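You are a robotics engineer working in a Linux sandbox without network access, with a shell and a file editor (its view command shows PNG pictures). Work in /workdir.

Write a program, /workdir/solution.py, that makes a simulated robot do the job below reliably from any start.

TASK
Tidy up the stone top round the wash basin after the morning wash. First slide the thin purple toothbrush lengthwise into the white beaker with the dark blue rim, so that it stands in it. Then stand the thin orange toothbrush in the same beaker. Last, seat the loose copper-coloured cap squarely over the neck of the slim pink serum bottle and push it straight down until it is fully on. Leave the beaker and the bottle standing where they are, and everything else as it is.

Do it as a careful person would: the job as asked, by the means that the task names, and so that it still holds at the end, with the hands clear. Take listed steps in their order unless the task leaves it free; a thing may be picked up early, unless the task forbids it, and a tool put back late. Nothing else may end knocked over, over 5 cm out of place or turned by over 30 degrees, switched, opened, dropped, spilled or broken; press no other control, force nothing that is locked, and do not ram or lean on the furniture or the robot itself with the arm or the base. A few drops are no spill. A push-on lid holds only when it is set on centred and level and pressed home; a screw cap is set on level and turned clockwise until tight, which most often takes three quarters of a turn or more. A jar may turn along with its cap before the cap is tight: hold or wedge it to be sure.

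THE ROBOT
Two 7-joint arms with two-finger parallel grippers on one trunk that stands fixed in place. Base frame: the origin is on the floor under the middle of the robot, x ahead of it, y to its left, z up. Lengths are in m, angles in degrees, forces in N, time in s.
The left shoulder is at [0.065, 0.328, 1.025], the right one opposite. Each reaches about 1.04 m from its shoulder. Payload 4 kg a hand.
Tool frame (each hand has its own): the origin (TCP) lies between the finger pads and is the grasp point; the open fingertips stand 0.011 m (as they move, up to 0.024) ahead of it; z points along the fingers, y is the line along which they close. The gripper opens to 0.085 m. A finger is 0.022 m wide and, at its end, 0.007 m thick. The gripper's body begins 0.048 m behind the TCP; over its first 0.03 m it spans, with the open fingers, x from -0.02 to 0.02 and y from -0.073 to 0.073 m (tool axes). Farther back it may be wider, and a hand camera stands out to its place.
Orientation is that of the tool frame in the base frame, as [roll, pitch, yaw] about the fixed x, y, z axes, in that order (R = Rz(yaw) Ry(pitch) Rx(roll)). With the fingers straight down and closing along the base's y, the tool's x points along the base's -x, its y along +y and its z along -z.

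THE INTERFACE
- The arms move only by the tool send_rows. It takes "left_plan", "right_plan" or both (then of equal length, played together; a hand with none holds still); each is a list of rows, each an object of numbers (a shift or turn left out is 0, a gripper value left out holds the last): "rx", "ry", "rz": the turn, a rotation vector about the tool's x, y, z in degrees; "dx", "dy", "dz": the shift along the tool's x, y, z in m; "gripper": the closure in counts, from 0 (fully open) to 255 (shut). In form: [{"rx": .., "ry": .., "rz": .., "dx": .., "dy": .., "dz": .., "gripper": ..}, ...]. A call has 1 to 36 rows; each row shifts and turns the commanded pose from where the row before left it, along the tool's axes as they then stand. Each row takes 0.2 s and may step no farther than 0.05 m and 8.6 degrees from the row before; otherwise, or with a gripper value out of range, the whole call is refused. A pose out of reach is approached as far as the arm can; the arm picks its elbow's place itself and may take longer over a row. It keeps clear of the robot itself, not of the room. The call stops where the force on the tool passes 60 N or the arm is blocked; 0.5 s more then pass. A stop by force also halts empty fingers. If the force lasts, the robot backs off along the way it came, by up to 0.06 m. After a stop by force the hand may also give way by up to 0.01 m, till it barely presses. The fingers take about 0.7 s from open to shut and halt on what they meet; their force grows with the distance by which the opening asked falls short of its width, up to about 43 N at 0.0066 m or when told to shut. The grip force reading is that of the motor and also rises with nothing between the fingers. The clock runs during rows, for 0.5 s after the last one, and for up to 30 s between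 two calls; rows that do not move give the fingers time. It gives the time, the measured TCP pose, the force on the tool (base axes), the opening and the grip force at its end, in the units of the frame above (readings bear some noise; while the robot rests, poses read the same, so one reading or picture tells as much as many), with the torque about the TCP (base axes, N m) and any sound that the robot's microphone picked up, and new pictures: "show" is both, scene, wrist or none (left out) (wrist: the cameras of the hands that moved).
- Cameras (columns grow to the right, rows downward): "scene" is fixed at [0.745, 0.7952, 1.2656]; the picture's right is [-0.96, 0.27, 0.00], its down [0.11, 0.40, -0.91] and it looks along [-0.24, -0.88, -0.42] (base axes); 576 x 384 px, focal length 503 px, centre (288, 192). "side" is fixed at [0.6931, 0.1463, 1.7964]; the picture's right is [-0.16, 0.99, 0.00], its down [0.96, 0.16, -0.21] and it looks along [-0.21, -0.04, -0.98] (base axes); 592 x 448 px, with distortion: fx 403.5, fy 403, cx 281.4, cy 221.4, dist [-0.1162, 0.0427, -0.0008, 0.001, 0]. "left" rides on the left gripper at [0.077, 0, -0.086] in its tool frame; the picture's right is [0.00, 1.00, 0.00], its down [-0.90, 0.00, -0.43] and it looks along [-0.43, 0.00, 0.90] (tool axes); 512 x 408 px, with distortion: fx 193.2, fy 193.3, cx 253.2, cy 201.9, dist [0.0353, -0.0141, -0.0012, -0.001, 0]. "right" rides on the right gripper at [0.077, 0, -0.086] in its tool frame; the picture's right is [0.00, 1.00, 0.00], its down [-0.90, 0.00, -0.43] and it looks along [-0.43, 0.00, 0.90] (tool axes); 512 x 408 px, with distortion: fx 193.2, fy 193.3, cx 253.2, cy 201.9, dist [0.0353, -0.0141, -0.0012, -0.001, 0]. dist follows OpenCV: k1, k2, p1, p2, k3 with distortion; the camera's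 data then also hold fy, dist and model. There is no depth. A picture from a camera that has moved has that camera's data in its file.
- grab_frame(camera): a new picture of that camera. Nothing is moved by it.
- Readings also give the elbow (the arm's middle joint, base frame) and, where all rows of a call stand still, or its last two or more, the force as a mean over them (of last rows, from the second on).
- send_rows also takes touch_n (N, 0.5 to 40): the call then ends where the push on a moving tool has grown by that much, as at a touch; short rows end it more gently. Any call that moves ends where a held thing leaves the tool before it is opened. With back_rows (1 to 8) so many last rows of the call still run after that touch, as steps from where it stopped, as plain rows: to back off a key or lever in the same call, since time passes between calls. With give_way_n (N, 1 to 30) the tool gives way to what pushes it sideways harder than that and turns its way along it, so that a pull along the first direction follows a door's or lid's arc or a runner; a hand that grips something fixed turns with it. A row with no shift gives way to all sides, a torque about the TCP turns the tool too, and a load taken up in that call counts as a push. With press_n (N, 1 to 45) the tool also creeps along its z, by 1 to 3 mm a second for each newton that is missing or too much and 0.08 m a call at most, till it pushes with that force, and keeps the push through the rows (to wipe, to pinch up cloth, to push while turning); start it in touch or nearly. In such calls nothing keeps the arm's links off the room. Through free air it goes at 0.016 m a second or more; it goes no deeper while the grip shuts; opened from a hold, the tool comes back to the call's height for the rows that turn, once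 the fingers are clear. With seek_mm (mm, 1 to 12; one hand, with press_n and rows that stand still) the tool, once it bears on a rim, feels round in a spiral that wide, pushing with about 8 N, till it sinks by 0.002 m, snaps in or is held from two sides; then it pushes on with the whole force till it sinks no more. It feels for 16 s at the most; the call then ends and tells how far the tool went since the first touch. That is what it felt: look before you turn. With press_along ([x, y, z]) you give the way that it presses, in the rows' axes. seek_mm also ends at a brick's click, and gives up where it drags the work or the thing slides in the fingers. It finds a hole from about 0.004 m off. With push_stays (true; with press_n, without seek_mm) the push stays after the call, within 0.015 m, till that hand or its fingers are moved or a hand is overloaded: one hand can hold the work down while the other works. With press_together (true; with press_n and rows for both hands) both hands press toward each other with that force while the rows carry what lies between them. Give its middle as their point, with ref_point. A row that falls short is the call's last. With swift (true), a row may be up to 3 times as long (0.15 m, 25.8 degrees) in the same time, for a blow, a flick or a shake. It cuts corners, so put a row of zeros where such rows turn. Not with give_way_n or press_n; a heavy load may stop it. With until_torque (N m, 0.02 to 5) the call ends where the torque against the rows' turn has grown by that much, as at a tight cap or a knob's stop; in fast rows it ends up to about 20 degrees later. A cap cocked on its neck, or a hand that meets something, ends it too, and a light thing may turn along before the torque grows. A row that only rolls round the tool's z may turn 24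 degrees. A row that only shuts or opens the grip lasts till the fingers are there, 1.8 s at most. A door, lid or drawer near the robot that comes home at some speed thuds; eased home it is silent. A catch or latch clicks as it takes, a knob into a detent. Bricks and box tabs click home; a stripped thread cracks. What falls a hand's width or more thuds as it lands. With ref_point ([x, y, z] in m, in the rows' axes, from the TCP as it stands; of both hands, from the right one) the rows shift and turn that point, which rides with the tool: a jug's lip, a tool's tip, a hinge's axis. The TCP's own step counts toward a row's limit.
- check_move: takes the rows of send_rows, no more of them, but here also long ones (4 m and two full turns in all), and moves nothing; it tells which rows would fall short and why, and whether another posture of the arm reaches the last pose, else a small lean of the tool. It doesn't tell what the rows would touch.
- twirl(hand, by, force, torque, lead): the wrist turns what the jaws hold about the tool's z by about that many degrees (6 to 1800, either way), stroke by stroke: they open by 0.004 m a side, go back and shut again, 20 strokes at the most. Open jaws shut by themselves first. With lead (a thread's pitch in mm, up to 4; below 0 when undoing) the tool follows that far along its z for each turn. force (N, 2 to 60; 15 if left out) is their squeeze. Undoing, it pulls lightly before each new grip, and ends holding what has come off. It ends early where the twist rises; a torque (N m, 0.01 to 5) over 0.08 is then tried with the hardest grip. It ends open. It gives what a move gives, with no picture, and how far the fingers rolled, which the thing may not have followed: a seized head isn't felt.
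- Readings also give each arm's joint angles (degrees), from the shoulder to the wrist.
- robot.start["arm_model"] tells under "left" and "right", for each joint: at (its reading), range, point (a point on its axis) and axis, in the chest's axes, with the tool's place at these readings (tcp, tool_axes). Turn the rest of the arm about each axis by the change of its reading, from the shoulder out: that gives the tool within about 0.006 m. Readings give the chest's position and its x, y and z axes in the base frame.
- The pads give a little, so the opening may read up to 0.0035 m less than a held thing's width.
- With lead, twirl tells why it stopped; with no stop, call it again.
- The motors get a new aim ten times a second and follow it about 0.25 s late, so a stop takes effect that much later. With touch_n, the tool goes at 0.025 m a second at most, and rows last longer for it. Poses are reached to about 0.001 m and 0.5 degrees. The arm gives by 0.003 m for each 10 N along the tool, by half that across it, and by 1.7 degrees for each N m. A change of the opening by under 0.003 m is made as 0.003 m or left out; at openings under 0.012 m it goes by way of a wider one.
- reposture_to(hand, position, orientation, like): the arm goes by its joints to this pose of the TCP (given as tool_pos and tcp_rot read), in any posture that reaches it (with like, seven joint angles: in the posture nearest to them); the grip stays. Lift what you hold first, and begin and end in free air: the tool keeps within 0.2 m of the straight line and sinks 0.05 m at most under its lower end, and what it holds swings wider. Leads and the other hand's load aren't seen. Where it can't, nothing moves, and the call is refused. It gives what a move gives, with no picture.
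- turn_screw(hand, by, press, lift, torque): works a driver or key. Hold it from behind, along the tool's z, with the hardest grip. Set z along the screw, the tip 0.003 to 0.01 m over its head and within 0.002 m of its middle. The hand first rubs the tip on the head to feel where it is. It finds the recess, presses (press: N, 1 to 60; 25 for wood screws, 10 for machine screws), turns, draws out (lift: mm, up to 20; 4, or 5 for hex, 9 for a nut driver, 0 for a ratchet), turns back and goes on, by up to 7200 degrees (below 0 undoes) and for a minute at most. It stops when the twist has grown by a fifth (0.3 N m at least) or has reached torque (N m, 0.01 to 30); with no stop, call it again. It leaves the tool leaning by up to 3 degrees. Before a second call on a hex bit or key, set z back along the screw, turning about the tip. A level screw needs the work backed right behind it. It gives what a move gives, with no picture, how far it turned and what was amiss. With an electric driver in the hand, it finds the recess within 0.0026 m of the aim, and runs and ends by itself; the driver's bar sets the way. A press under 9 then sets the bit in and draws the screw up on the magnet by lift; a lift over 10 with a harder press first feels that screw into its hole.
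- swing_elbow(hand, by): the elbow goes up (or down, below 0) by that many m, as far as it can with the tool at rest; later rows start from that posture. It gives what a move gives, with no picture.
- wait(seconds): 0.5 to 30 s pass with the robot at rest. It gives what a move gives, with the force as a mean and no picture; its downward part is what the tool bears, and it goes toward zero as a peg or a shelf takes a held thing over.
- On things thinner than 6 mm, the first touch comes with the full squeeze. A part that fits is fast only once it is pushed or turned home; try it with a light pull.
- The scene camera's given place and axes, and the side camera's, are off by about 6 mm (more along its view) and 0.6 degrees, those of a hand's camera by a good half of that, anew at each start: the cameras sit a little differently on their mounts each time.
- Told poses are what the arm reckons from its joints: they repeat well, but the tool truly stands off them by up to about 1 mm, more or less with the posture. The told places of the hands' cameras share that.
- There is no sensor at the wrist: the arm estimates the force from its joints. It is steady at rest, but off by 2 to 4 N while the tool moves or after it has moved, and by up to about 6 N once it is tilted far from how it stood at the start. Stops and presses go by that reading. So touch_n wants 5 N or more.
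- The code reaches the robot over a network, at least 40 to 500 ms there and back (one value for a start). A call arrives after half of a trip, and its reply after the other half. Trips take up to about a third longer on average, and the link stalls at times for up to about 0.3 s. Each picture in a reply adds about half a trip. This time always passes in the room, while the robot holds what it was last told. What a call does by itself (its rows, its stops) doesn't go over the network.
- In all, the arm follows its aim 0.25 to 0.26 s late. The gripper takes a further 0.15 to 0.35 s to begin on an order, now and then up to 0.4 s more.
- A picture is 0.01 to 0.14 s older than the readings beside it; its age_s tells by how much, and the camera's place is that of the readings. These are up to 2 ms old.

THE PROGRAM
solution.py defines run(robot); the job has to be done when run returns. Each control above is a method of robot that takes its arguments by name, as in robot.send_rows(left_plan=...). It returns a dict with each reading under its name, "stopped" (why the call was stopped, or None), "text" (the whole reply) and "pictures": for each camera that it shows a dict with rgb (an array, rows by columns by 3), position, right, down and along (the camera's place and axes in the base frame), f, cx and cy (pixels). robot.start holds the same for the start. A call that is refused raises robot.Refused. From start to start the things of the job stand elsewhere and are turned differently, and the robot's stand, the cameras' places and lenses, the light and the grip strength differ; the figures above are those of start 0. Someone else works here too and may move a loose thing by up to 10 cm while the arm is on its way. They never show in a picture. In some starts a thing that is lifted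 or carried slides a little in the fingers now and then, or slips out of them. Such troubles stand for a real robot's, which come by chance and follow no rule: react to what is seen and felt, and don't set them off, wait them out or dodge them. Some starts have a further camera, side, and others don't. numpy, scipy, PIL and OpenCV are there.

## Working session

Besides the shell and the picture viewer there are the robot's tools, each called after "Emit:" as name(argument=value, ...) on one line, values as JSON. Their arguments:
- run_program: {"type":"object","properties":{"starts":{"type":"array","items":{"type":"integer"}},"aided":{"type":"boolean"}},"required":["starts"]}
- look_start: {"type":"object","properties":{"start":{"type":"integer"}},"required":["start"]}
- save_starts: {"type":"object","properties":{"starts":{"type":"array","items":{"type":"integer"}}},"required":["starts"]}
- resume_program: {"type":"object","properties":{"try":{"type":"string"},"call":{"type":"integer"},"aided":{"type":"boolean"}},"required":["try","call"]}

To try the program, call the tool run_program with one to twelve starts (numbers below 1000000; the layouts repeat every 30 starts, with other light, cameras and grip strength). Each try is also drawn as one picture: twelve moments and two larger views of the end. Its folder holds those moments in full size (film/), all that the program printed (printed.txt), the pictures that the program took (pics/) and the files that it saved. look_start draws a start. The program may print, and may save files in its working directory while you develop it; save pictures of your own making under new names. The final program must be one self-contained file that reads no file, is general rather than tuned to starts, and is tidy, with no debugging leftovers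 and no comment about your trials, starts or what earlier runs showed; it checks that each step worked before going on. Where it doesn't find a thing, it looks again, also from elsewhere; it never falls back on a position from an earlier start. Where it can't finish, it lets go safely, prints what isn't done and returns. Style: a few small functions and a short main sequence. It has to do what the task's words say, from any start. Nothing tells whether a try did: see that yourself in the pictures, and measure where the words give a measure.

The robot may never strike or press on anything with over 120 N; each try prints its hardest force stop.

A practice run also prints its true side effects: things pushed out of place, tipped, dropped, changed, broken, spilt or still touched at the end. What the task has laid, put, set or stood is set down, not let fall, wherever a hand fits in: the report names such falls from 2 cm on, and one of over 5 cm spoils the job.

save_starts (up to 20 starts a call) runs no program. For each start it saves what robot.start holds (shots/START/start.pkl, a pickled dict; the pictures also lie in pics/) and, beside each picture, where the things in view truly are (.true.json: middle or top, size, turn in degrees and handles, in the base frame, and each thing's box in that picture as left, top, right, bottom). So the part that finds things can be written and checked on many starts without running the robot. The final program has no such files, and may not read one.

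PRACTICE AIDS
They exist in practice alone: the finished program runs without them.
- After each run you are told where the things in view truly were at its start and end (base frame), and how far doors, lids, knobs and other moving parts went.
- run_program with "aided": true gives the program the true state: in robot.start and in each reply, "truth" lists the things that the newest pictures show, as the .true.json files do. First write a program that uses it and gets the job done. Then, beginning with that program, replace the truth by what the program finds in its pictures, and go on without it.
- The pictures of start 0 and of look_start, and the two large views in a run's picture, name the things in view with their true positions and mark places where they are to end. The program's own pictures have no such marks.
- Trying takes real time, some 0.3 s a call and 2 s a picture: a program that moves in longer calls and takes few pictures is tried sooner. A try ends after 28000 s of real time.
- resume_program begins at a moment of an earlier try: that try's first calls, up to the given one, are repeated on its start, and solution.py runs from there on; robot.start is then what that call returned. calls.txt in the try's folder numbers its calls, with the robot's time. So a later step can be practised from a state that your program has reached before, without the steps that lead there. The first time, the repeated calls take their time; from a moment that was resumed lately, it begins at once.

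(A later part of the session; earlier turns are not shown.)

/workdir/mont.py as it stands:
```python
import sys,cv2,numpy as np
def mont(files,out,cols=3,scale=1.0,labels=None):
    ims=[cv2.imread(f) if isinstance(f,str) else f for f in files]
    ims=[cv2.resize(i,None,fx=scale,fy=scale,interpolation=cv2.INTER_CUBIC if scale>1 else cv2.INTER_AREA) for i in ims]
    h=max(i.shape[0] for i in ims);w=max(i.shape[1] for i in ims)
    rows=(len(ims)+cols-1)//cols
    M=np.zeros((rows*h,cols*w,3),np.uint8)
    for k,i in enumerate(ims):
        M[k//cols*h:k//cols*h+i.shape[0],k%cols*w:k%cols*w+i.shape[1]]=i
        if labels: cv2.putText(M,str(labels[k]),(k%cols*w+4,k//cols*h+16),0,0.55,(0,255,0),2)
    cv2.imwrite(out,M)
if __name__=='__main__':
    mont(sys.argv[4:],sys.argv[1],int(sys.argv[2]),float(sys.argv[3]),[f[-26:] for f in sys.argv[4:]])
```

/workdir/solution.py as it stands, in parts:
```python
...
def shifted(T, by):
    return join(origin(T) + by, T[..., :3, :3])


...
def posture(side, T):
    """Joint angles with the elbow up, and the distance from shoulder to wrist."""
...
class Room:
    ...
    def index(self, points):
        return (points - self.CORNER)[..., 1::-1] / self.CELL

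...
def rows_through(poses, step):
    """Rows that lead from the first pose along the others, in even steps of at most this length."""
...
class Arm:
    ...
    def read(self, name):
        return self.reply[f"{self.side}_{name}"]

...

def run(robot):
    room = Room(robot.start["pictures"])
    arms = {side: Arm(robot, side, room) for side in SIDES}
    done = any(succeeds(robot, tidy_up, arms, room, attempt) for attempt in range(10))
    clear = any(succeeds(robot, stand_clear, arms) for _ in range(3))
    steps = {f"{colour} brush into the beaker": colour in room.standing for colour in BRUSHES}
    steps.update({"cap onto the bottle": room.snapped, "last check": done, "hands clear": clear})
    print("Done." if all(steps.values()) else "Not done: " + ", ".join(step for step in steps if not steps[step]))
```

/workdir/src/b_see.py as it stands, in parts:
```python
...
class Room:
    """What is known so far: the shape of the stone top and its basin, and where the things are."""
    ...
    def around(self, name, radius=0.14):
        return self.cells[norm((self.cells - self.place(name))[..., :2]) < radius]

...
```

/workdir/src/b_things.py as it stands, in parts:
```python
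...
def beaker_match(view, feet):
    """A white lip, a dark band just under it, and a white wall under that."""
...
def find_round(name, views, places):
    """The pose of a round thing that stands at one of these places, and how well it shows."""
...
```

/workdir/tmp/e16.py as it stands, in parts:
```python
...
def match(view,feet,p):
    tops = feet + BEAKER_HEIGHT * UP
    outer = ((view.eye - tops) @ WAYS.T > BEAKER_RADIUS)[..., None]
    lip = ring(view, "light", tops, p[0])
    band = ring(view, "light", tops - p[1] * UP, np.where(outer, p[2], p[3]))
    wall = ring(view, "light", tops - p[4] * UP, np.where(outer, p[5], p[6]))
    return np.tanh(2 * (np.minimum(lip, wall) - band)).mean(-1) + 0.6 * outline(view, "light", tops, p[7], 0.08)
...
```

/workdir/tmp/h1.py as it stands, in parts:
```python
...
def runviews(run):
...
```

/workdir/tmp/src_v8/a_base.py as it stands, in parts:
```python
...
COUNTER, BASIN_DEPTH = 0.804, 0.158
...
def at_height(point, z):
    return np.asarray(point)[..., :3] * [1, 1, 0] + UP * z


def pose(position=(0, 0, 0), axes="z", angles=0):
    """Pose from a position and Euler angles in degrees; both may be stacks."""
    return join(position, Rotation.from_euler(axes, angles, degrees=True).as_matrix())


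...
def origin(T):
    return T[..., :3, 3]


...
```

Emit:
run_program(starts=[213,214,215,216,217,218,219,220,221,222,223,224])

```text
start 213: the program ran to its end; ended at 339 s after 120 calls; force stops 0; side effects: none; picture: runs/038_start213/film.png
truly, at the start (base frame, m): toothbrush middle [0.568, -0.03, 0.812], turned -63.0 degrees; white beaker top [0.672, 0.182, 0.808], turned -135.0 degrees; toothbrush middle [0.526, -0.289, 0.812], turned -113.0 degrees; serum bottle middle [0.834, 0.144, 0.871], turned -85.0 degrees; toothbrush beaker middle [0.672, 0.182, 0.857], turned -135.0 degrees; serum cap middle [0.69, 0.284, 0.831], turned -90.0 degrees
truly, at the end (base frame, m): toothbrush middle [0.681, 0.167, 0.887], turned -56.0 degrees; white beaker top [0.673, 0.183, 0.808], turned -134.0 degrees; toothbrush middle [0.653, 0.2, 0.885], turned 166.0 degrees; serum bottle middle [0.834, 0.144, 0.871], turned -85.0 degrees
truly, parts that move: basin tap lever turns from 0 (shut) to 25 (open) degrees: -0 at the start, -0 to -0 on the way, -0 at the end; vanity left door turns from 0 (shut) to 100 (open) degrees: 0 at the start, 0 to 0 on the way, 0 at the end; vanity right door turns from 0 (shut) to 84 (open) degrees: 0 at the start, 0 to 0 on the way, 0 at the end
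Done.

start 214: the program ran to its end; ended at 465 s after 189 calls; force stops 0; side effects: none; picture: runs/038_start214/film.png
truly, at the start (base frame, m): toothbrush middle [0.535, 0.054, 0.812], turned 83.0 degrees; white beaker top [0.848, 0.203, 0.808], turned 121.0 degrees; toothbrush middle [0.621, -0.503, 0.812], turned -98.0 degrees; serum bottle middle [0.708, 0.234, 0.871], turned 72.0 degrees; serum cap middle [0.69, 0.17, 0.831], turned -90.0 degrees
truly, at the end (base frame, m): toothbrush middle [0.866, 0.208, 0.887], turned 33.0 degrees; white beaker top [0.848, 0.203, 0.808], turned 121.0 degrees; toothbrush middle [0.859, 0.219, 0.887], turned 33.0 degrees; serum bottle middle [0.705, 0.235, 0.871], turned 71.0 degrees
truly, parts that move: switch box cover turns from 0 (shut) to 120 (open) degrees: -0 at the start, -0 to -0 on the way, -0 at the end; shampoo pump slides from 0 (shut) to 14 (open) mm: -0 at the start, -0 to -0 on the way, -0 at the end; basin tap lever turns from 0 (shut) to 25 (open) degrees: -0 at the start, -0 to -0 on the way, -0 at the end
Setback: it slipped out of the fingers
Setback: it slipped out of the fingers
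Setback: it slipped out of the fingers
Done.

start 215: the program ran to its end; ended at 549 s after 208 calls; force stops 0; side effects: none; picture: runs/038_start215/film.png
truly, at the start (base frame, m): toothbrush middle [0.363, 0.437, 0.812], turned 124.0 degrees; toothbrush middle [0.711, 0.076, 0.812], turned -49.0 degrees; serum bottle middle [0.505, 0.564, 0.871], turned -103.0 degrees; serum cap middle [0.424, 0.623, 0.831], turned -45.0 degrees; toothbrush beaker middle [0.47, 0.732, 0.857], turned -48.0 degrees
truly, at the end (base frame, m): toothbrush middle [0.485, 0.74, 0.887], turned 23.0 degrees; white beaker top [0.47, 0.732, 0.808], turned -49.0 degrees; toothbrush middle [0.49, 0.731, 0.888], turned 23.0 degrees; serum bottle middle [0.505, 0.564, 0.871], turned -103.0 degrees; serum cap middle [0.505, 0.564, 0.937], turned -47.0 degrees
truly, parts that move: switch box cover turns from 0 (shut) to 120 (open) degrees: -0 at the start, -0 to -0 on the way, -0 at the end; vanity left door turns from 0 (shut) to 100 (open) degrees: 0 at the start, 0 to 0 on the way, 0 at the end; basin tap lever turns from 0 (shut) to 25 (open) degrees: -0 at the start, -0 to -0 on the way, -0 at the end; vanity right door turns from 0 (shut) to 84 (open) degrees: 0 at the start, 0 to 0 on the way, 0 at the end
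Setback: the brush does not come to rest in the beaker
Setback: it slipped out of the fingers
Setback: the brush does not come to rest in the beaker
Done.

start 216: the program ran to its end; ended at 217 s after 89 calls; force stops 0; side effects: none; picture: runs/038_start216/film.png
truly, at the start (base frame, m): toothbrush middle [0.563, 0.057, 0.812], turned 60.0 degrees; white beaker top [0.871, 0.114, 0.808], turned 86.0 degrees; toothbrush middle [0.593, -0.414, 0.812], turned -23.0 degrees; serum bottle middle [0.668, 0.259, 0.871], turned -32.0 degrees; serum cap middle [0.69, 0.171, 0.831], turned -90.0 degrees
truly, at the end (base frame, m): toothbrush middle [0.889, 0.125, 0.888], turned 8.0 degrees; white beaker top [0.871, 0.114, 0.808], turned 86.0 degrees; toothbrush middle [0.89, 0.111, 0.888], turned 8.0 degrees; serum bottle middle [0.668, 0.259, 0.871], turned -32.0 degrees; serum cap middle [0.668, 0.259, 0.937], turned -150.0 degrees
truly, parts that move: switch box cover turns from 0 (shut) to 120 (open) degrees: -0 at the start, -0 to -0 on the way, -0 at the end; vanity left door turns from 0 (shut) to 100 (open) degrees: 0 at the start, 0 to 0 on the way, 0 at the end; basin tap lever turns from 0 (shut) to 25 (open) degrees: -0 at the start, -0 to -0 on the way, -0 at the end
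Done.

start 217: the program ran to its end; ended at 241 s after 90 calls; force stops 0; side effects: none; picture: runs/038_start217/film.png
truly, at the start (base frame, m): toothbrush middle [0.571, -0.052, 0.812], turned -104.0 degrees; white beaker top [0.858, 0.201, 0.808], turned -167.0 degrees; toothbrush middle [0.518, -0.348, 0.812], turned -79.0 degrees; serum bottle middle [0.863, 0.044, 0.871], turned 161.0 degrees; serum cap middle [0.666, 0.2, 0.831], turned -90.0 degrees
truly, at the end (base frame, m): toothbrush middle [0.873, 0.192, 0.887], turned -26.0 degrees; white beaker top [0.859, 0.202, 0.808], turned -166.0 degrees; toothbrush middle [0.84, 0.215, 0.886], turned 163.0 degrees; serum bottle middle [0.864, 0.044, 0.871], turned 161.0 degrees
truly, parts that move: switch box cover turns from 0 (shut) to 120 (open) degrees: -0 at the start, -0 to -0 on the way, -0 at the end; basin tap lever turns from 0 (shut) to 25 (open) degrees: -0 at the start, -0 to -0 on the way, -0 at the end; vanity left door turns from 0 (shut) to 100 (open) degrees: 0 at the start, 0 to 0 on the way, 0 at the end
Done.

start 218: the program ran to its end; ended at 228 s after 91 calls; force stops 0; side effects: none; picture: runs/038_start218/film.png
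truly, at the start (base frame, m): toothbrush middle [0.533, -0.122, 0.812], turned -104.0 degrees; white beaker top [0.791, 0.161, 0.808], turned -164.0 degrees; toothbrush middle [0.623, -0.351, 0.812], turned -8.0 degrees; serum bottle middle [0.717, 0.35, 0.871], turned 141.0 degrees
truly, at the end (base frame, m): toothbrush middle [0.807, 0.167, 0.887], turned 21.0 degrees; white beaker top [0.791, 0.161, 0.808], turned -164.0 degrees; toothbrush middle [0.811, 0.157, 0.888], turned 21.0 degrees; serum bottle middle [0.715, 0.35, 0.871], turned 140.0 degrees
truly, parts that move: switch box cover turns from 0 (shut) to 120 (open) degrees: -0 at the start, -0 to -0 on the way, -0 at the end; vanity left door turns from 0 (shut) to 100 (open) degrees: 0 at the start, 0 to 0 on the way, 0 at the end; vanity right door turns from 0 (shut) to 84 (open) degrees: 0 at the start, 0 to 0 on the way, 0 at the end; basin tap lever turns from 0 (shut) to 25 (open) degrees: -0 at the start, -0 to -0 on the way, -0 at the end
Done.

start 219: the program ran to its end; ended at 216 s after 89 calls; force stops 0; side effects: none; picture: runs/038_start219/film.png
truly, at the start (base frame, m): toothbrush middle [0.401, 0.433, 0.812], turned 171.0 degrees; white beaker top [0.523, 0.665, 0.808], turned 50.0 degrees; toothbrush middle [0.69, 0.167, 0.812], turned 93.0 degrees; serum bottle middle [0.448, 0.56, 0.871], turned 66.0 degrees; serum cap middle [0.42, 0.627, 0.831], turned -45.0 degrees; toothbrush beaker middle [0.523, 0.665, 0.857], turned 50.0 degrees; soap bar middle [0.677, 0.854, 0.824], turned -45.0 degrees; soap dish middle [0.677, 0.854, 0.825], turned -45.0 degrees; basin tap lever middle [0.864, 0.605, 0.9], turned to -0.0 degrees (shut 0.0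, open 25.0)
truly, at the end (base frame, m): toothbrush middle [0.539, 0.658, 0.886], turned -22.0 degrees; white beaker top [0.523, 0.665, 0.808], turned 50.0 degrees; toothbrush middle [0.537, 0.645, 0.887], turned -22.0 degrees; serum bottle middle [0.448, 0.559, 0.871], turned 66.0 degrees; serum cap middle [0.448, 0.559, 0.937], turned 5.0 degrees
truly, parts that move: basin tap lever turns from 0 (shut) to 25 (open) degrees: -0 at the start, -0 to -0 on the way, -0 at the end; vanity left door turns from 0 (shut) to 100 (open) degrees: 0 at the start, 0 to 0 on the way, 0 at the end
Done.

start 220: the program ran to its end; ended at 226 s after 90 calls; force stops 0; side effects: none; picture: runs/038_start220/film.png
truly, at the start (base frame, m): toothbrush middle [0.529, 0.13, 0.812], turned 69.0 degrees; white beaker top [0.891, 0.134, 0.808], turned -83.0 degrees; toothbrush middle [0.558, -0.222, 0.812], turned 81.0 degrees; serum bottle middle [0.715, 0.188, 0.871], turned 101.0 degrees; serum cap middle [0.69, 0.29, 0.831], turned -90.0 degrees
truly, at the end (base frame, m): toothbrush middle [0.908, 0.141, 0.887], turned 6.0 degrees; white beaker top [0.892, 0.134, 0.808], turned -83.0 degrees; toothbrush middle [0.91, 0.129, 0.887], turned 6.0 degrees; serum bottle middle [0.715, 0.188, 0.871], turned 101.0 degrees
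truly, parts that move: switch box cover turns from 0 (shut) to 120 (open) degrees: -0 at the start, -0 to -0 on the way, -0 at the end; basin tap lever turns from 0 (shut) to 25 (open) degrees: -0 at the start, -0 to -0 on the way, -0 at the end
Done.

start 221: the program ran to its end; ended at 522 s after 205 calls; force stops 0; side effects: none; picture: runs/038_start221/film.png
truly, at the start (base frame, m): toothbrush middle [0.517, -0.134, 0.812], turned 93.0 degrees; white beaker top [0.704, 0.259, 0.808], turned 3.0 degrees; toothbrush middle [0.591, -0.277, 0.812], turned -100.0 degrees; serum bottle middle [0.768, 0.1, 0.871], turned 66.0 degrees; toothbrush beaker middle [0.704, 0.259, 0.857], turned 3.0 degrees
truly, at the end (base frame, m): toothbrush middle [0.682, 0.253, 0.885], turned 170.0 degrees; white beaker top [0.704, 0.258, 0.808], turned 3.0 degrees; toothbrush middle [0.709, 0.234, 0.887], turned -110.0 degrees; serum bottle middle [0.769, 0.098, 0.871], turned 65.0 degrees
truly, parts that move: switch box cover turns from 0 (shut) to 120 (open) degrees: -0 at the start, -0 to -0 on the way, -0 at the end; vanity left door turns from 0 (shut) to 100 (open) degrees: 0 at the start, 0 to 0 on the way, 0 at the end; basin tap lever turns from 0 (shut) to 25 (open) degrees: -0 at the start, -0 to -0 on the way, -0 at the end
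Setback: it slipped out of the fingers
Setback: the arm fell short
Setback: the brush does not come to rest in the beaker
Done.

start 222: the program ran to its end; ended at 281 s after 118 calls; force stops 0; side effects: none; picture: runs/038_start222/film.png
truly, at the start (base frame, m): toothbrush middle [0.333, 0.518, 0.812], turned -81.0 degrees; white beaker top [0.501, 0.786, 0.808], turned 127.0 degrees; toothbrush middle [0.647, 0.237, 0.812], turned -34.0 degrees; serum bottle middle [0.425, 0.654, 0.871], turned -138.0 degrees; serum cap middle [0.368, 0.679, 0.831], turned -45.0 degrees
truly, at the end (base frame, m): toothbrush middle [0.517, 0.794, 0.887], turned 6.0 degrees; white beaker top [0.5, 0.786, 0.808], turned 127.0 degrees; toothbrush middle [0.517, 0.782, 0.887], turned 5.0 degrees; serum bottle middle [0.425, 0.654, 0.871], turned -138.0 degrees; serum cap middle [0.425, 0.654, 0.937], turned -25.0 degrees
truly, parts that move: switch box cover turns from 0 (shut) to 120 (open) degrees: -0 at the start, -0 to -0 on the way, -0 at the end; vanity left door turns from 0 (shut) to 100 (open) degrees: 0 at the start, 0 to 0 on the way, 0 at the end; basin tap lever turns from 0 (shut) to 25 (open) degrees: -0 at the start, -0 to -0 on the way, -0 at the end
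Setback: it slipped out of the fingers
Done.

start 223: the program ran to its end; ended at 270 s after 106 calls; force stops 0; side effects: none; picture: runs/038_start223/film.png
truly, at the start (base frame, m): toothbrush middle [0.572, 0.091, 0.812], turned -165.0 degrees; white beaker top [0.82, 0.108, 0.808], turned -90.0 degrees; toothbrush middle [0.573, -0.526, 0.812], turned 49.0 degrees; serum bottle middle [0.821, 0.198, 0.871], turned 61.0 degrees; serum cap middle [0.69, 0.158, 0.831], turned -90.0 degrees
truly, at the end (base frame, m): toothbrush middle [0.836, 0.101, 0.887], turned -30.0 degrees; white beaker top [0.819, 0.108, 0.808], turned -89.0 degrees; toothbrush middle [0.829, 0.088, 0.889], turned -31.0 degrees; serum bottle middle [0.82, 0.198, 0.871], turned 61.0 degrees
truly, parts that move: switch box cover turns from 0 (shut) to 120 (open) degrees: -0 at the start, -0 to -0 on the way, -0 at the end; vanity left door turns from 0 (shut) to 100 (open) degrees: 0 at the start, 0 to 0 on the way, 0 at the end; basin tap lever turns from 0 (shut) to 25 (open) degrees: -0 at the start, -0 to -0 on the way, -0 at the end
Setback: it slipped out of the fingers
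Done.

start 224: the program ran to its end; ended at 209 s after 89 calls; force stops 0; side effects: none; picture: runs/038_start224/film.png
truly, at the start (base frame, m): toothbrush middle [0.619, 0.133, 0.812], turned 89.0 degrees; white beaker top [0.787, 0.249, 0.808], turned -161.0 degrees; toothbrush middle [0.538, -0.208, 0.812], turned 63.0 degrees; serum bottle middle [0.81, 0.148, 0.871], turned 117.0 degrees; serum cap middle [0.69, 0.287, 0.831], turned -90.0 degrees
truly, at the end (base frame, m): toothbrush middle [0.805, 0.254, 0.887], turned 32.0 degrees; white beaker top [0.787, 0.25, 0.808], turned -161.0 degrees; toothbrush middle [0.799, 0.263, 0.887], turned 33.0 degrees; serum bottle middle [0.81, 0.148, 0.871], turned 117.0 degrees
truly, parts that move: basin tap lever turns from 0 (shut) to 25 (open) degrees: -0 at the start, -0 to -0 on the way, -0 at the end
Done.
```

```bash
cd /workdir && cp solution.py tmp/solution_final_038.py && python3 - <<'E'
import glob,cv2
from mont import mont
for s in(215,221):
    fs=sorted(glob.glob(f'runs/038_start{s}/pics/*_scene.png'))[1:]
    print([f[-13:-10] for f in fs])
    mont(fs,f'tmp/s{s}.png',4,0.8,[f[-13:-10] for f in fs])
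E
```

```text
['029', '034', '041', '064', '069', '071', '077', '146', '150', '155', '192', '196', '198', '203']
['072', '076', '120', '123', '170', '173', '180', '198', '201', '206']
```

View /workdir/tmp/s215.png

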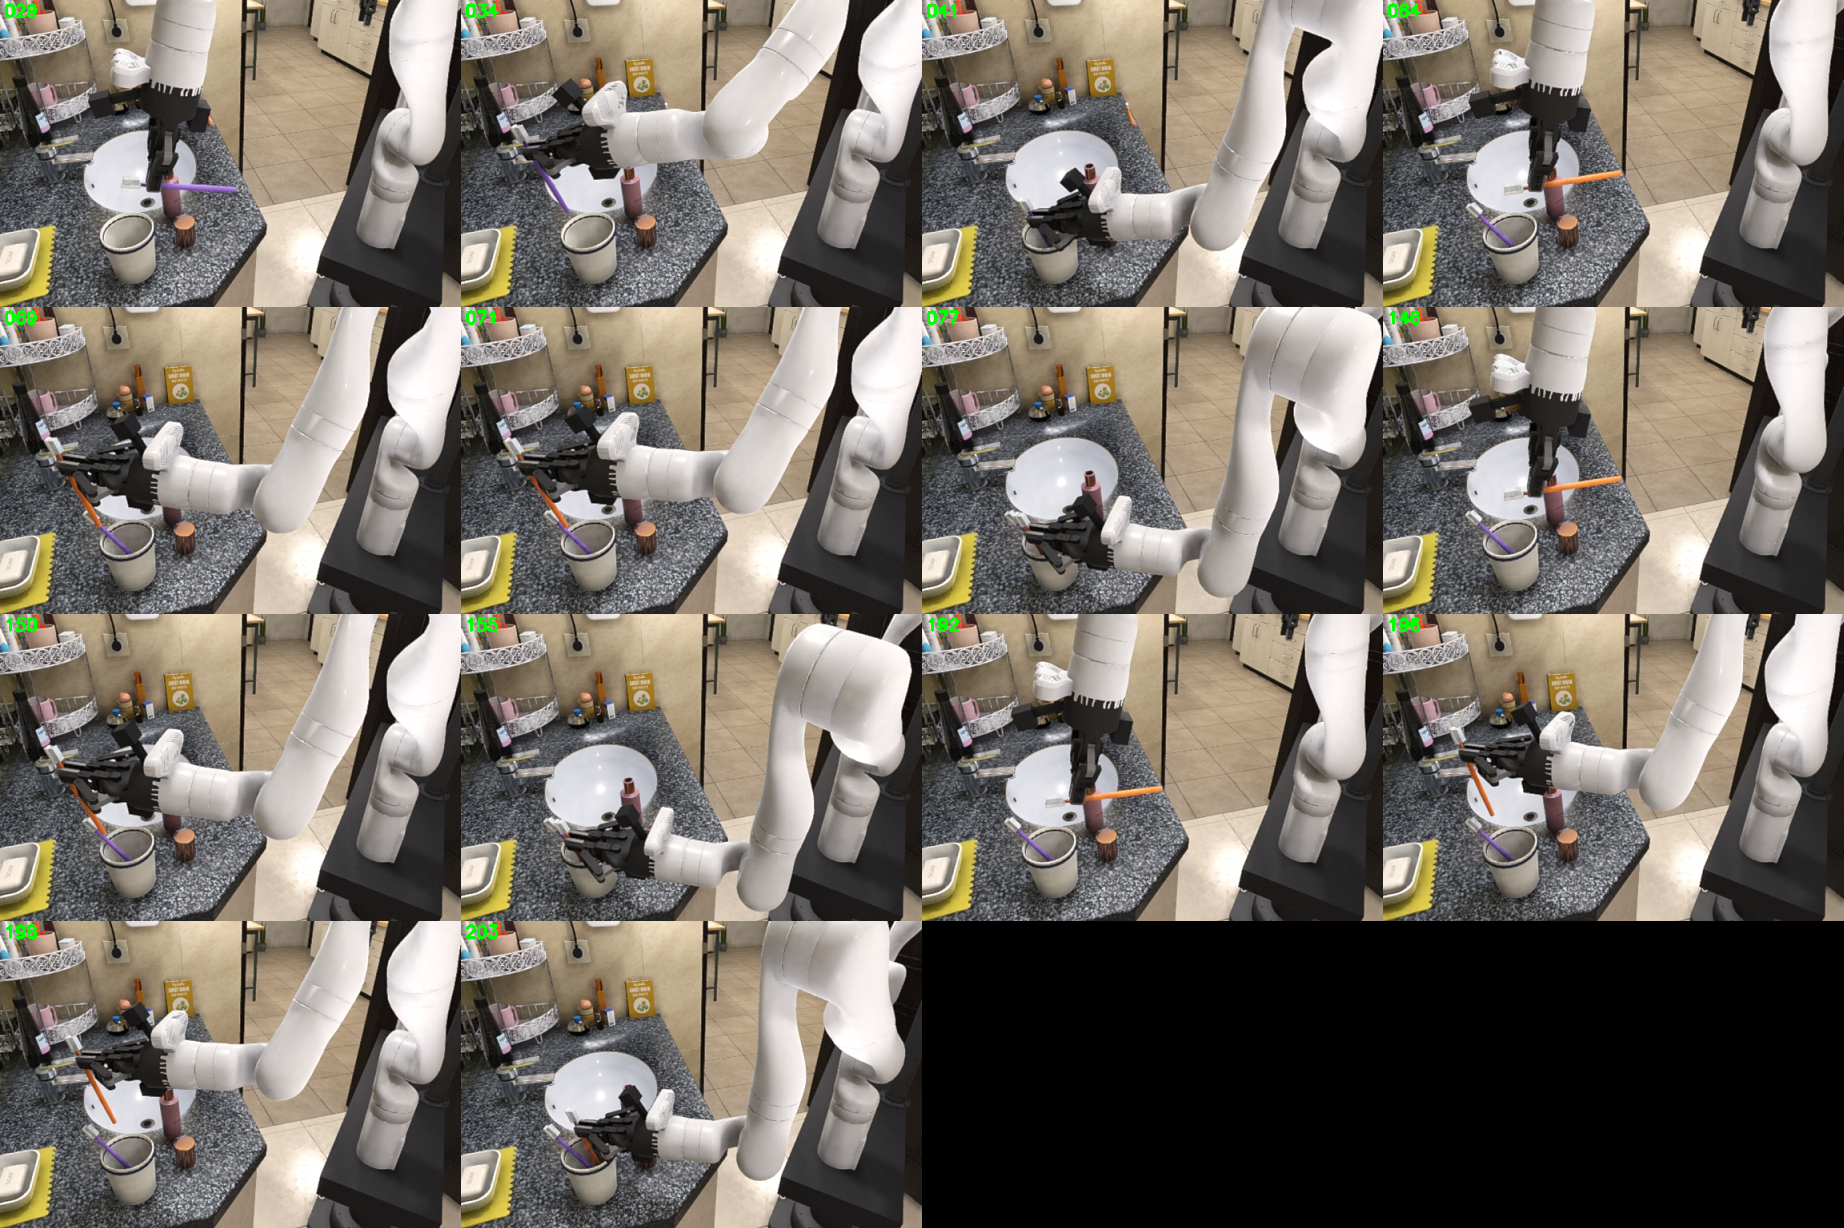

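View /workdir/tmp/s221.png

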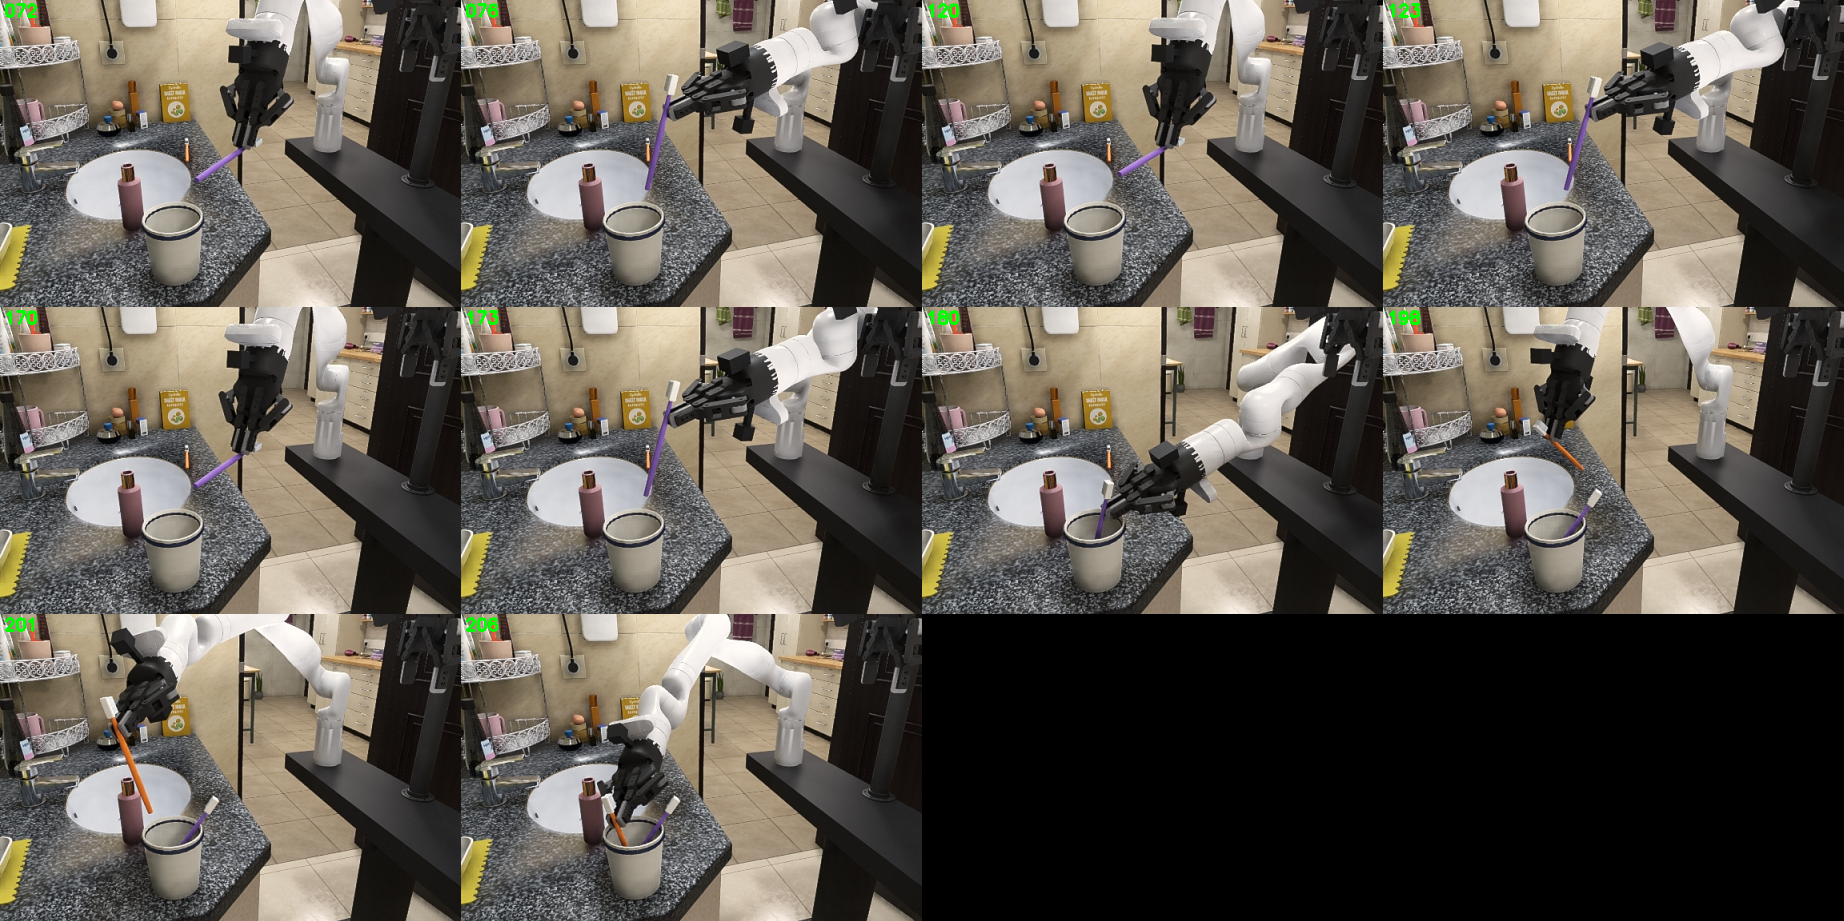

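```bash
cd /workdir && cat > tmp/k1.py <<'E'
import sys;sys.path.insert(0,'/workdir');sys.path.insert(0,'/workdir/tmp')
from ev import *
import h1
np.set_printoptions(precision=3)
start,get=h1.runviews('038_start215')
room=Room(start);room.things['beaker']=pose([0.47,0.732,COUNTER]);room.cells=Room.GRID
for a,b in(('029','041'),('064','077'),('146','155'),('192','203')):
    views=get(a+'_scene'),get(b+'_scene')
    feet = np.array([origin(find_round('beaker', [view], at_height(room.around('beaker'), COUNTER))[0]) for view in views])
    print(a,b,feet[:,:2].ravel(),beaker_match(views[0],feet),beaker_match(views[1],feet))
E
python3 tmp/k1.py; sed -n 55,112p runs/038_start221/calls.txt | awk '{printf "%s:%s:%s  ",$1,$2,$4} END{print ""}'; ls runs/038_start221/pics/*.png | sed 's/.*\///' | tr '\n' ' '
```

```text
029 041 [0.481 0.725 0.48  0.728] [0.622 0.362] [0.052 0.196]
064 077 [0.481 0.724 0.516 0.664] [ 0.546 -0.462] [-0.16   0.134]
146 155 [0.48  0.724 0.51  0.665] [ 0.597 -0.391] [-0.138  0.164]
192 203 [0.481 0.724 0.479 0.73 ] [0.594 0.267] [0.092 0.252]
55:131.2:grab_frame  56:139.6:send_rows  57:140.5:swing_elbow  58:140.6:grab_frame  59:141.8:send_rows  60:149.8:send_rows  61:152.7:send_rows  62:154.8:swing_elbow  63:156.2:send_rows  64:158.9:send_rows  65:160.5:send_rows  66:162.1:send_rows  67:166.8:send_rows  68:168.1:swing_elbow  69:168.2:grab_frame  70:171.6:send_rows  71:171.7:grab_frame  72:175.2:send_rows  73:176.1:swing_elbow  74:176.2:grab_frame  75:178.6:send_rows  76:179.5:swing_elbow  77:179.6:grab_frame  78:182.1:send_rows  79:182.2:grab_frame  80:199.4:send_rows  81:201.3:swing_elbow  82:205.6:send_rows  83:205.7:grab_frame  84:213.1:send_rows  85:214.4:send_rows  86:220.3:send_rows  87:220.4:grab_frame  88:222.3:send_rows  89:225.3:send_rows  90:225.4:grab_frame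  91:227.0:send_rows  92:228.6:send_rows  93:235.7:send_rows  94:235.8:grab_frame  95:236.2:grab_frame  96:245.7:send_rows  97:246.6:swing_elbow  98:246.7:grab_frame  99:248.0:send_rows  100:248.9:send_rows  101:256.7:send_rows  102:264.5:send_rows  103:267.7:send_rows  104:269.0:send_rows  105:269.8:send_rows  106:277.8:send_rows  107:280.8:send_rows  108:283.6:swing_elbow  109:285.1:send_rows  110:287.3:send_rows  111:288.7:send_rows  112:290.1:send_rows  
000_left.png 000_right.png 000_scene.png 000_side.png 005_right.png 008_right.png 012_right.png 018_right.png 021_right.png 024_right.png 027_right.png 031_right.png 038_right.png 040_right.png 044_right.png 047_right.png 050_right.png 056_left.png 062_right.png 065_right.png 071_right.png 072_scene.png 076_scene.png 090_right.png 092_right.png 095_right.png 099_right.png 101_right.png 106_left.png 111_right.png 115_right.png 119_right.png 120_scene.png 123_scene.png 145_right.png 147_right.png 149_right.png 151_right.png 153_right.png 157_left.png 162_right.png 165_right.png 169_right.png 170_scene.png 173_scene.png 180_scene.png 185_right.png 190_right.png 193_right.png 197_right.png 198_scene.png 201_scene.png 206_scene.png 212_right.png 217_left.png 220_left.png 224_left.png 236_left.png 238_left.png 
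```

```bash
cd /workdir && grep -h "CHANGE beaker" runs/*/trace.txt | awk '{print}' | cut -c1-110 | head -20; grep -h "^MOVED" runs/*/trace.txt | sort -k2,2 -t' ' | awk '$2=="True"' | head; grep -h "^MOVED" runs/*/trace.txt | wc -l; python3 - <<'E'
src=open('tmp/solution_final_038.py').read()
src=src[:src.index('def run(robot):')]+'''
def run(robot):
    s=robot.start
    def sh(r): print(r['stopped'],[r['right_'+k] for k in('tool_pos','tcp_rot','contact_force','joint angles','elbow')],r['left_tool_pos'],r['left_elbow'])
    sh(s)
    T=pose(s['right_tool_pos'],'xyz',s['right_tcp_rot'])
    print(np.round(posture('right',T)[0]),posture('right',T)[1])
    axis=T[:3,0]*np.sign(T[2,0])
    for k in range(1,5):
        rows=rows_through([pose(s['right_tool_pos'],'xyz',s['right_tcp_rot']),shifted(T,-axis*0.015*k)],0.01)+[{},{}]
        print(robot.check_move(right_plan=rows)['text'][:600])
        s=robot.send_rows(right_plan=rows);sh(s);print(s['text'][:300])
    robot.grab_frame(camera='scene');robot.grab_frame(camera='side')
'''
open('solution.py','w').write(src)
E
```

```text
CHANGE beaker [-0.004  0.017  0.   ] yaw 165.0 148.0 tilt None t 106.3 110.8 orange_over
CHANGE beaker [0.    0.003 0.   ] yaw 148.0 147.0 tilt None t 110.8 117.2 orange_in
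CHANGE beaker [-0.004 -0.001  0.   ] yaw 127.0 128.0 tilt None t 137.1 141.3 stand_brush:orange
CHANGE beaker [ 0.006 -0.001  0.   ] yaw -161.0 -157.0 tilt None t 49.8 51.2 seat_cap:
CHANGE beaker [0.003 0.002 0.   ] yaw 72.0 72.0 tilt None t 135.5 140.3 slide_in:orange
CHANGE beaker [0.003 0.003 0.   ] yaw 177.0 177.0 tilt None t 140.7 145.3 slide_in:orange
CHANGE beaker [ 0.011 -0.002  0.   ] yaw -161.0 -155.0 tilt None t 56.2 57.8 seat_cap:
113
```

Emit:
resume_program(try="038_start221", call=57)

```text
start 221: the program ran to its end; ended at 147 s after 10 calls; force stops 0; side effects: purple toothbrush is still touched; picture: runs/039_start221/film.png
truly, at the start (base frame, m): toothbrush middle [0.517, -0.134, 0.812], turned 93.0 degrees; white beaker top [0.704, 0.259, 0.808], turned 3.0 degrees; toothbrush middle [0.591, -0.277, 0.812], turned -100.0 degrees; serum bottle middle [0.768, 0.1, 0.871], turned 66.0 degrees; toothbrush beaker middle [0.704, 0.259, 0.857], turned 3.0 degrees
truly, at the end (base frame, m): toothbrush middle [0.653, 0.267, 1.019], turned 174.0 degrees; white beaker top [0.704, 0.259, 0.808], turned 3.0 degrees; toothbrush middle [0.591, -0.277, 0.812], turned -100.0 degrees; serum bottle middle [0.768, 0.1, 0.871], turned 66.0 degrees; toothbrush beaker middle [0.704, 0.259, 0.857], turned 3.0 degrees; serum cap middle [0.69, 0.168, 0.831], turned -90.0 degrees
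truly, parts that move: switch box cover turns from 0 (shut) to 120 (open) degrees: -0 at the start, -0 to -0 on the way, -0 at the end; vanity left door turns from 0 (shut) to 100 (open) degrees: 0 at the start, 0 to 0 on the way, 0 at the end; basin tap lever turns from 0 (shut) to 25 (open) degrees: -0 at the start, -0 to -0 on the way, -0 at the end; vanity right door turns from 0 (shut) to 84 (open) degrees: 0 at the start, 0 to 0 on the way, 0 at the end
32.5, 24.5, 102.8], [0.0961, 0.0209, 1.2549]] [0.2831, 0.2742, 1.1274] [-0.0311, 0.3182, 1.4361]
[63. 49.  0. 64. 87. 48. 80.] 0.6252829752656437
every row is in reach
None [[0.6211, 0.2684, 1.0725], [-163.6, 72.0, -150.7], [1.1, -1.4, -1.8], [90.0, 61.6, 65.6, 68.0, 10.2, 20.2, 116.4], [0.0688, 0.043, 1.22]] [0.2831, 0.2742, 1.1274] [-0.0311, 0.3182, 1.4361]
t: 143.1
left_tool_pos: [0.2831, 0.2742, 1.1274]
left_tcp_rot: [-180.0, -0.4, -13.9]
left_contact_force: [1.5, -0.2, -0.5]
left_mean force: [1.66, -0.14, -0.41]
left_wrist_torque: [-0.12, 0.17, -0.12]
left_opening: 0.0853
left_grasp_force: 0.2
left_joint angles: [-10.8, -12.3, -18.0, 101.4, -3.8, 89
every row is in reach
None [[0.6171, 0.2659, 1.0581], [-164.9, 71.6, -151.9], [-0.8, 0.5, 1.1], [91.0, 62.9, 67.0, 69.9, 6.7, 18.7, 117.8], [0.063, 0.0469, 1.2111]] [0.2831, 0.2741, 1.1274] [-0.0311, 0.3182, 1.4361]
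t: 145.1
left_tool_pos: [0.2831, 0.2741, 1.1274]
left_tcp_rot: [-180.0, -0.4, -13.9]
left_contact_force: [1.7, -0.2, -0.3]
left_mean force: [1.64, -0.15, -0.43]
left_wrist_torque: [-0.11, 0.16, -0.14]
left_opening: 0.0853
left_grasp_force: 0.0
left_joint angles: [-10.8, -12.3, -18.0, 101.4, -3.8, 89
right hand would fall short: row 1, 2 (row 1: the arm would meet the other arm; short by 0.006 m and 0.0 degrees; another posture of the arm reaches the last pose)
None [[0.6171, 0.2659, 1.0583], [-164.9, 71.6, -151.9], [-0.8, 0.4, 0.9], [91.0, 62.9, 67.0, 69.9, 6.7, 18.7, 117.7], [0.063, 0.0469, 1.2111]] [0.2831, 0.2741, 1.1274] [-0.0311, 0.3182, 1.4361]
t: 146.1
left_tool_pos: [0.2831, 0.2741, 1.1274]
left_tcp_rot: [-180.0, -0.4, -13.9]
left_contact_force: [1.6, -0.1, -0.5]
left_wrist_torque: [-0.13, 0.18, -0.1]
left_opening: 0.0853
left_grasp_force: 0.1
left_joint angles: [-10.8, -12.3, -18.0, 101.4, -3.8, 89.9, 7.1]
left_elbow: [-0.0311, 0.3182, 
right hand would fall short: row 1, 2, 3 (row 1: the arm would meet the other arm; short by 0.01 m and 0.0 degrees; another posture of the arm reaches the last pose)
None [[0.6171, 0.2659, 1.0582], [-164.9, 71.6, -151.9], [-0.7, 0.4, 0.9], [91.0, 62.9, 67.0, 69.9, 6.7, 18.7, 117.7], [0.063, 0.0469, 1.2111]] [0.2831, 0.2741, 1.1274] [-0.0311, 0.3182, 1.4361]
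t: 147.0
left_tool_pos: [0.2831, 0.2741, 1.1274]
left_tcp_rot: [-180.0, -0.4, -13.9]
left_contact_force: [1.6, -0.1, -0.5]
left_wrist_torque: [-0.13, 0.17, -0.14]
left_opening: 0.0853
left_grasp_force: 0.1
left_joint angles: [-10.8, -12.3, -18.0, 101.4, -3.8, 89.9, 7.1]
left_elbow: [-0.0311, 0.3182,
```

```bash
cd /workdir && cp tmp/solution_final_038.py solution.py && python3 - <<'E'
import glob,re
rows=[]
for f in sorted(glob.glob('runs/0[13]*/trace.txt')+glob.glob('runs/02[0389]*/trace.txt')):
    if f[5:8]<'013': continue
    m={}
    txt=open(f).read()
    for l in txt.split('\n'):
        g=re.match(r'  #\d+ [\d.]+ \w+ (\w) \[([^\]]*)\].* q\[([^\]]*)\]',l)
        if g:
            p=eval(g[2]);q=eval(g[3])
            if p[2]<1.1 and (g[1] not in m or q[0]>m[g[1]][0]): m[g[1]]=(q[0],q[2],p)
    best=max(m.items(),key=lambda x:x[1][0]) if m else None
    if best and best[1][0]>48: print(f[5:-10],best,'SHORT' if 'fell short' in txt else '')
E
grep -n "failed_grips" src/*.py
```

```text
015_start29 ('r', (62, 55, (0.8303, 0.1918, 1.0834))) 
015_start3 ('r', (70, 13, (0.6172, 0.1627, 0.9393))) 
016_start7 ('l', (61, 76, (0.8209, 0.1856, 0.9444))) 
017_start11 ('r', (57, 17, (0.6836, 0.3133, 1.0866))) 
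017_start20 ('r', (50, 23, (0.7604, 0.1719, 0.9492))) SHORT
020_start16 ('l', (50, 37, (0.5752, -0.0682, 0.8985))) 
020_start7 ('l', (61, 58, (0.6588, 0.1074, 0.9163))) 
028_start110 ('r', (65, 50, (0.7839, 0.1853, 0.9441))) 
028_start119 ('r', (57, 34, (0.8197, 0.2012, 1.0819))) 
028_start97 ('r', (61, 43, (0.8068, 0.1543, 0.9417))) 
029_start103 ('r', (65, 43, (0.7771, 0.1257, 0.9455))) 
030_start104 ('r', (73, 66, (0.7556, 0.2147, 0.9485))) 
030_start106 ('r', (53, 58, (0.5654, -0.1021, 0.8977))) 
030_start98 ('r', (63, 39, (0.7537, 0.1258, 0.947))) 
031_start113 ('r', (76, 85, (0.773, 0.1556, 0.9426))) 
031_start118 ('r', (75, 74, (0.7657, 0.2015, 0.9418))) 
031_start120 ('l', (50, 7, (0.5034, -0.1524, 0.8641))) 
031_start123 ('r', (70, 13, (0.623, 0.1641, 0.9433))) 
032_start153 ('l', (87, 77, (0.5336, 0.0546, 0.9341))) 
033_start153 ('l', (52, 28, (0.6301, 0.0499, 0.916))) 
034_start130 ('l', (53, 38, (0.5113, 0.0308, 0.9896))) 
034_start131 ('r', (50, 3, (0.4658, 0.0352, 0.9183))) 
034_start132 ('l', (62, 174, (0.1417, 0.724, 1.0195))) 
034_start134 ('r', (94, 44, (0.437, 0.1095, 0.9786))) 
src/b_see.py:79:        self.failed_grips, self.cap_handled_at = [], []
src/c_plan.py:29:    tried = sum((norm(origin(T - old)) < 0.03) * excess(T[..., :3, 0] @ old[:3, 0], 0) for old in room.failed_grips)
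src/e_job.py:87:        room.failed_grips.append(room.things[name] @ grip)
src/e_job.py:95:    room.failed_grips.pop()
```

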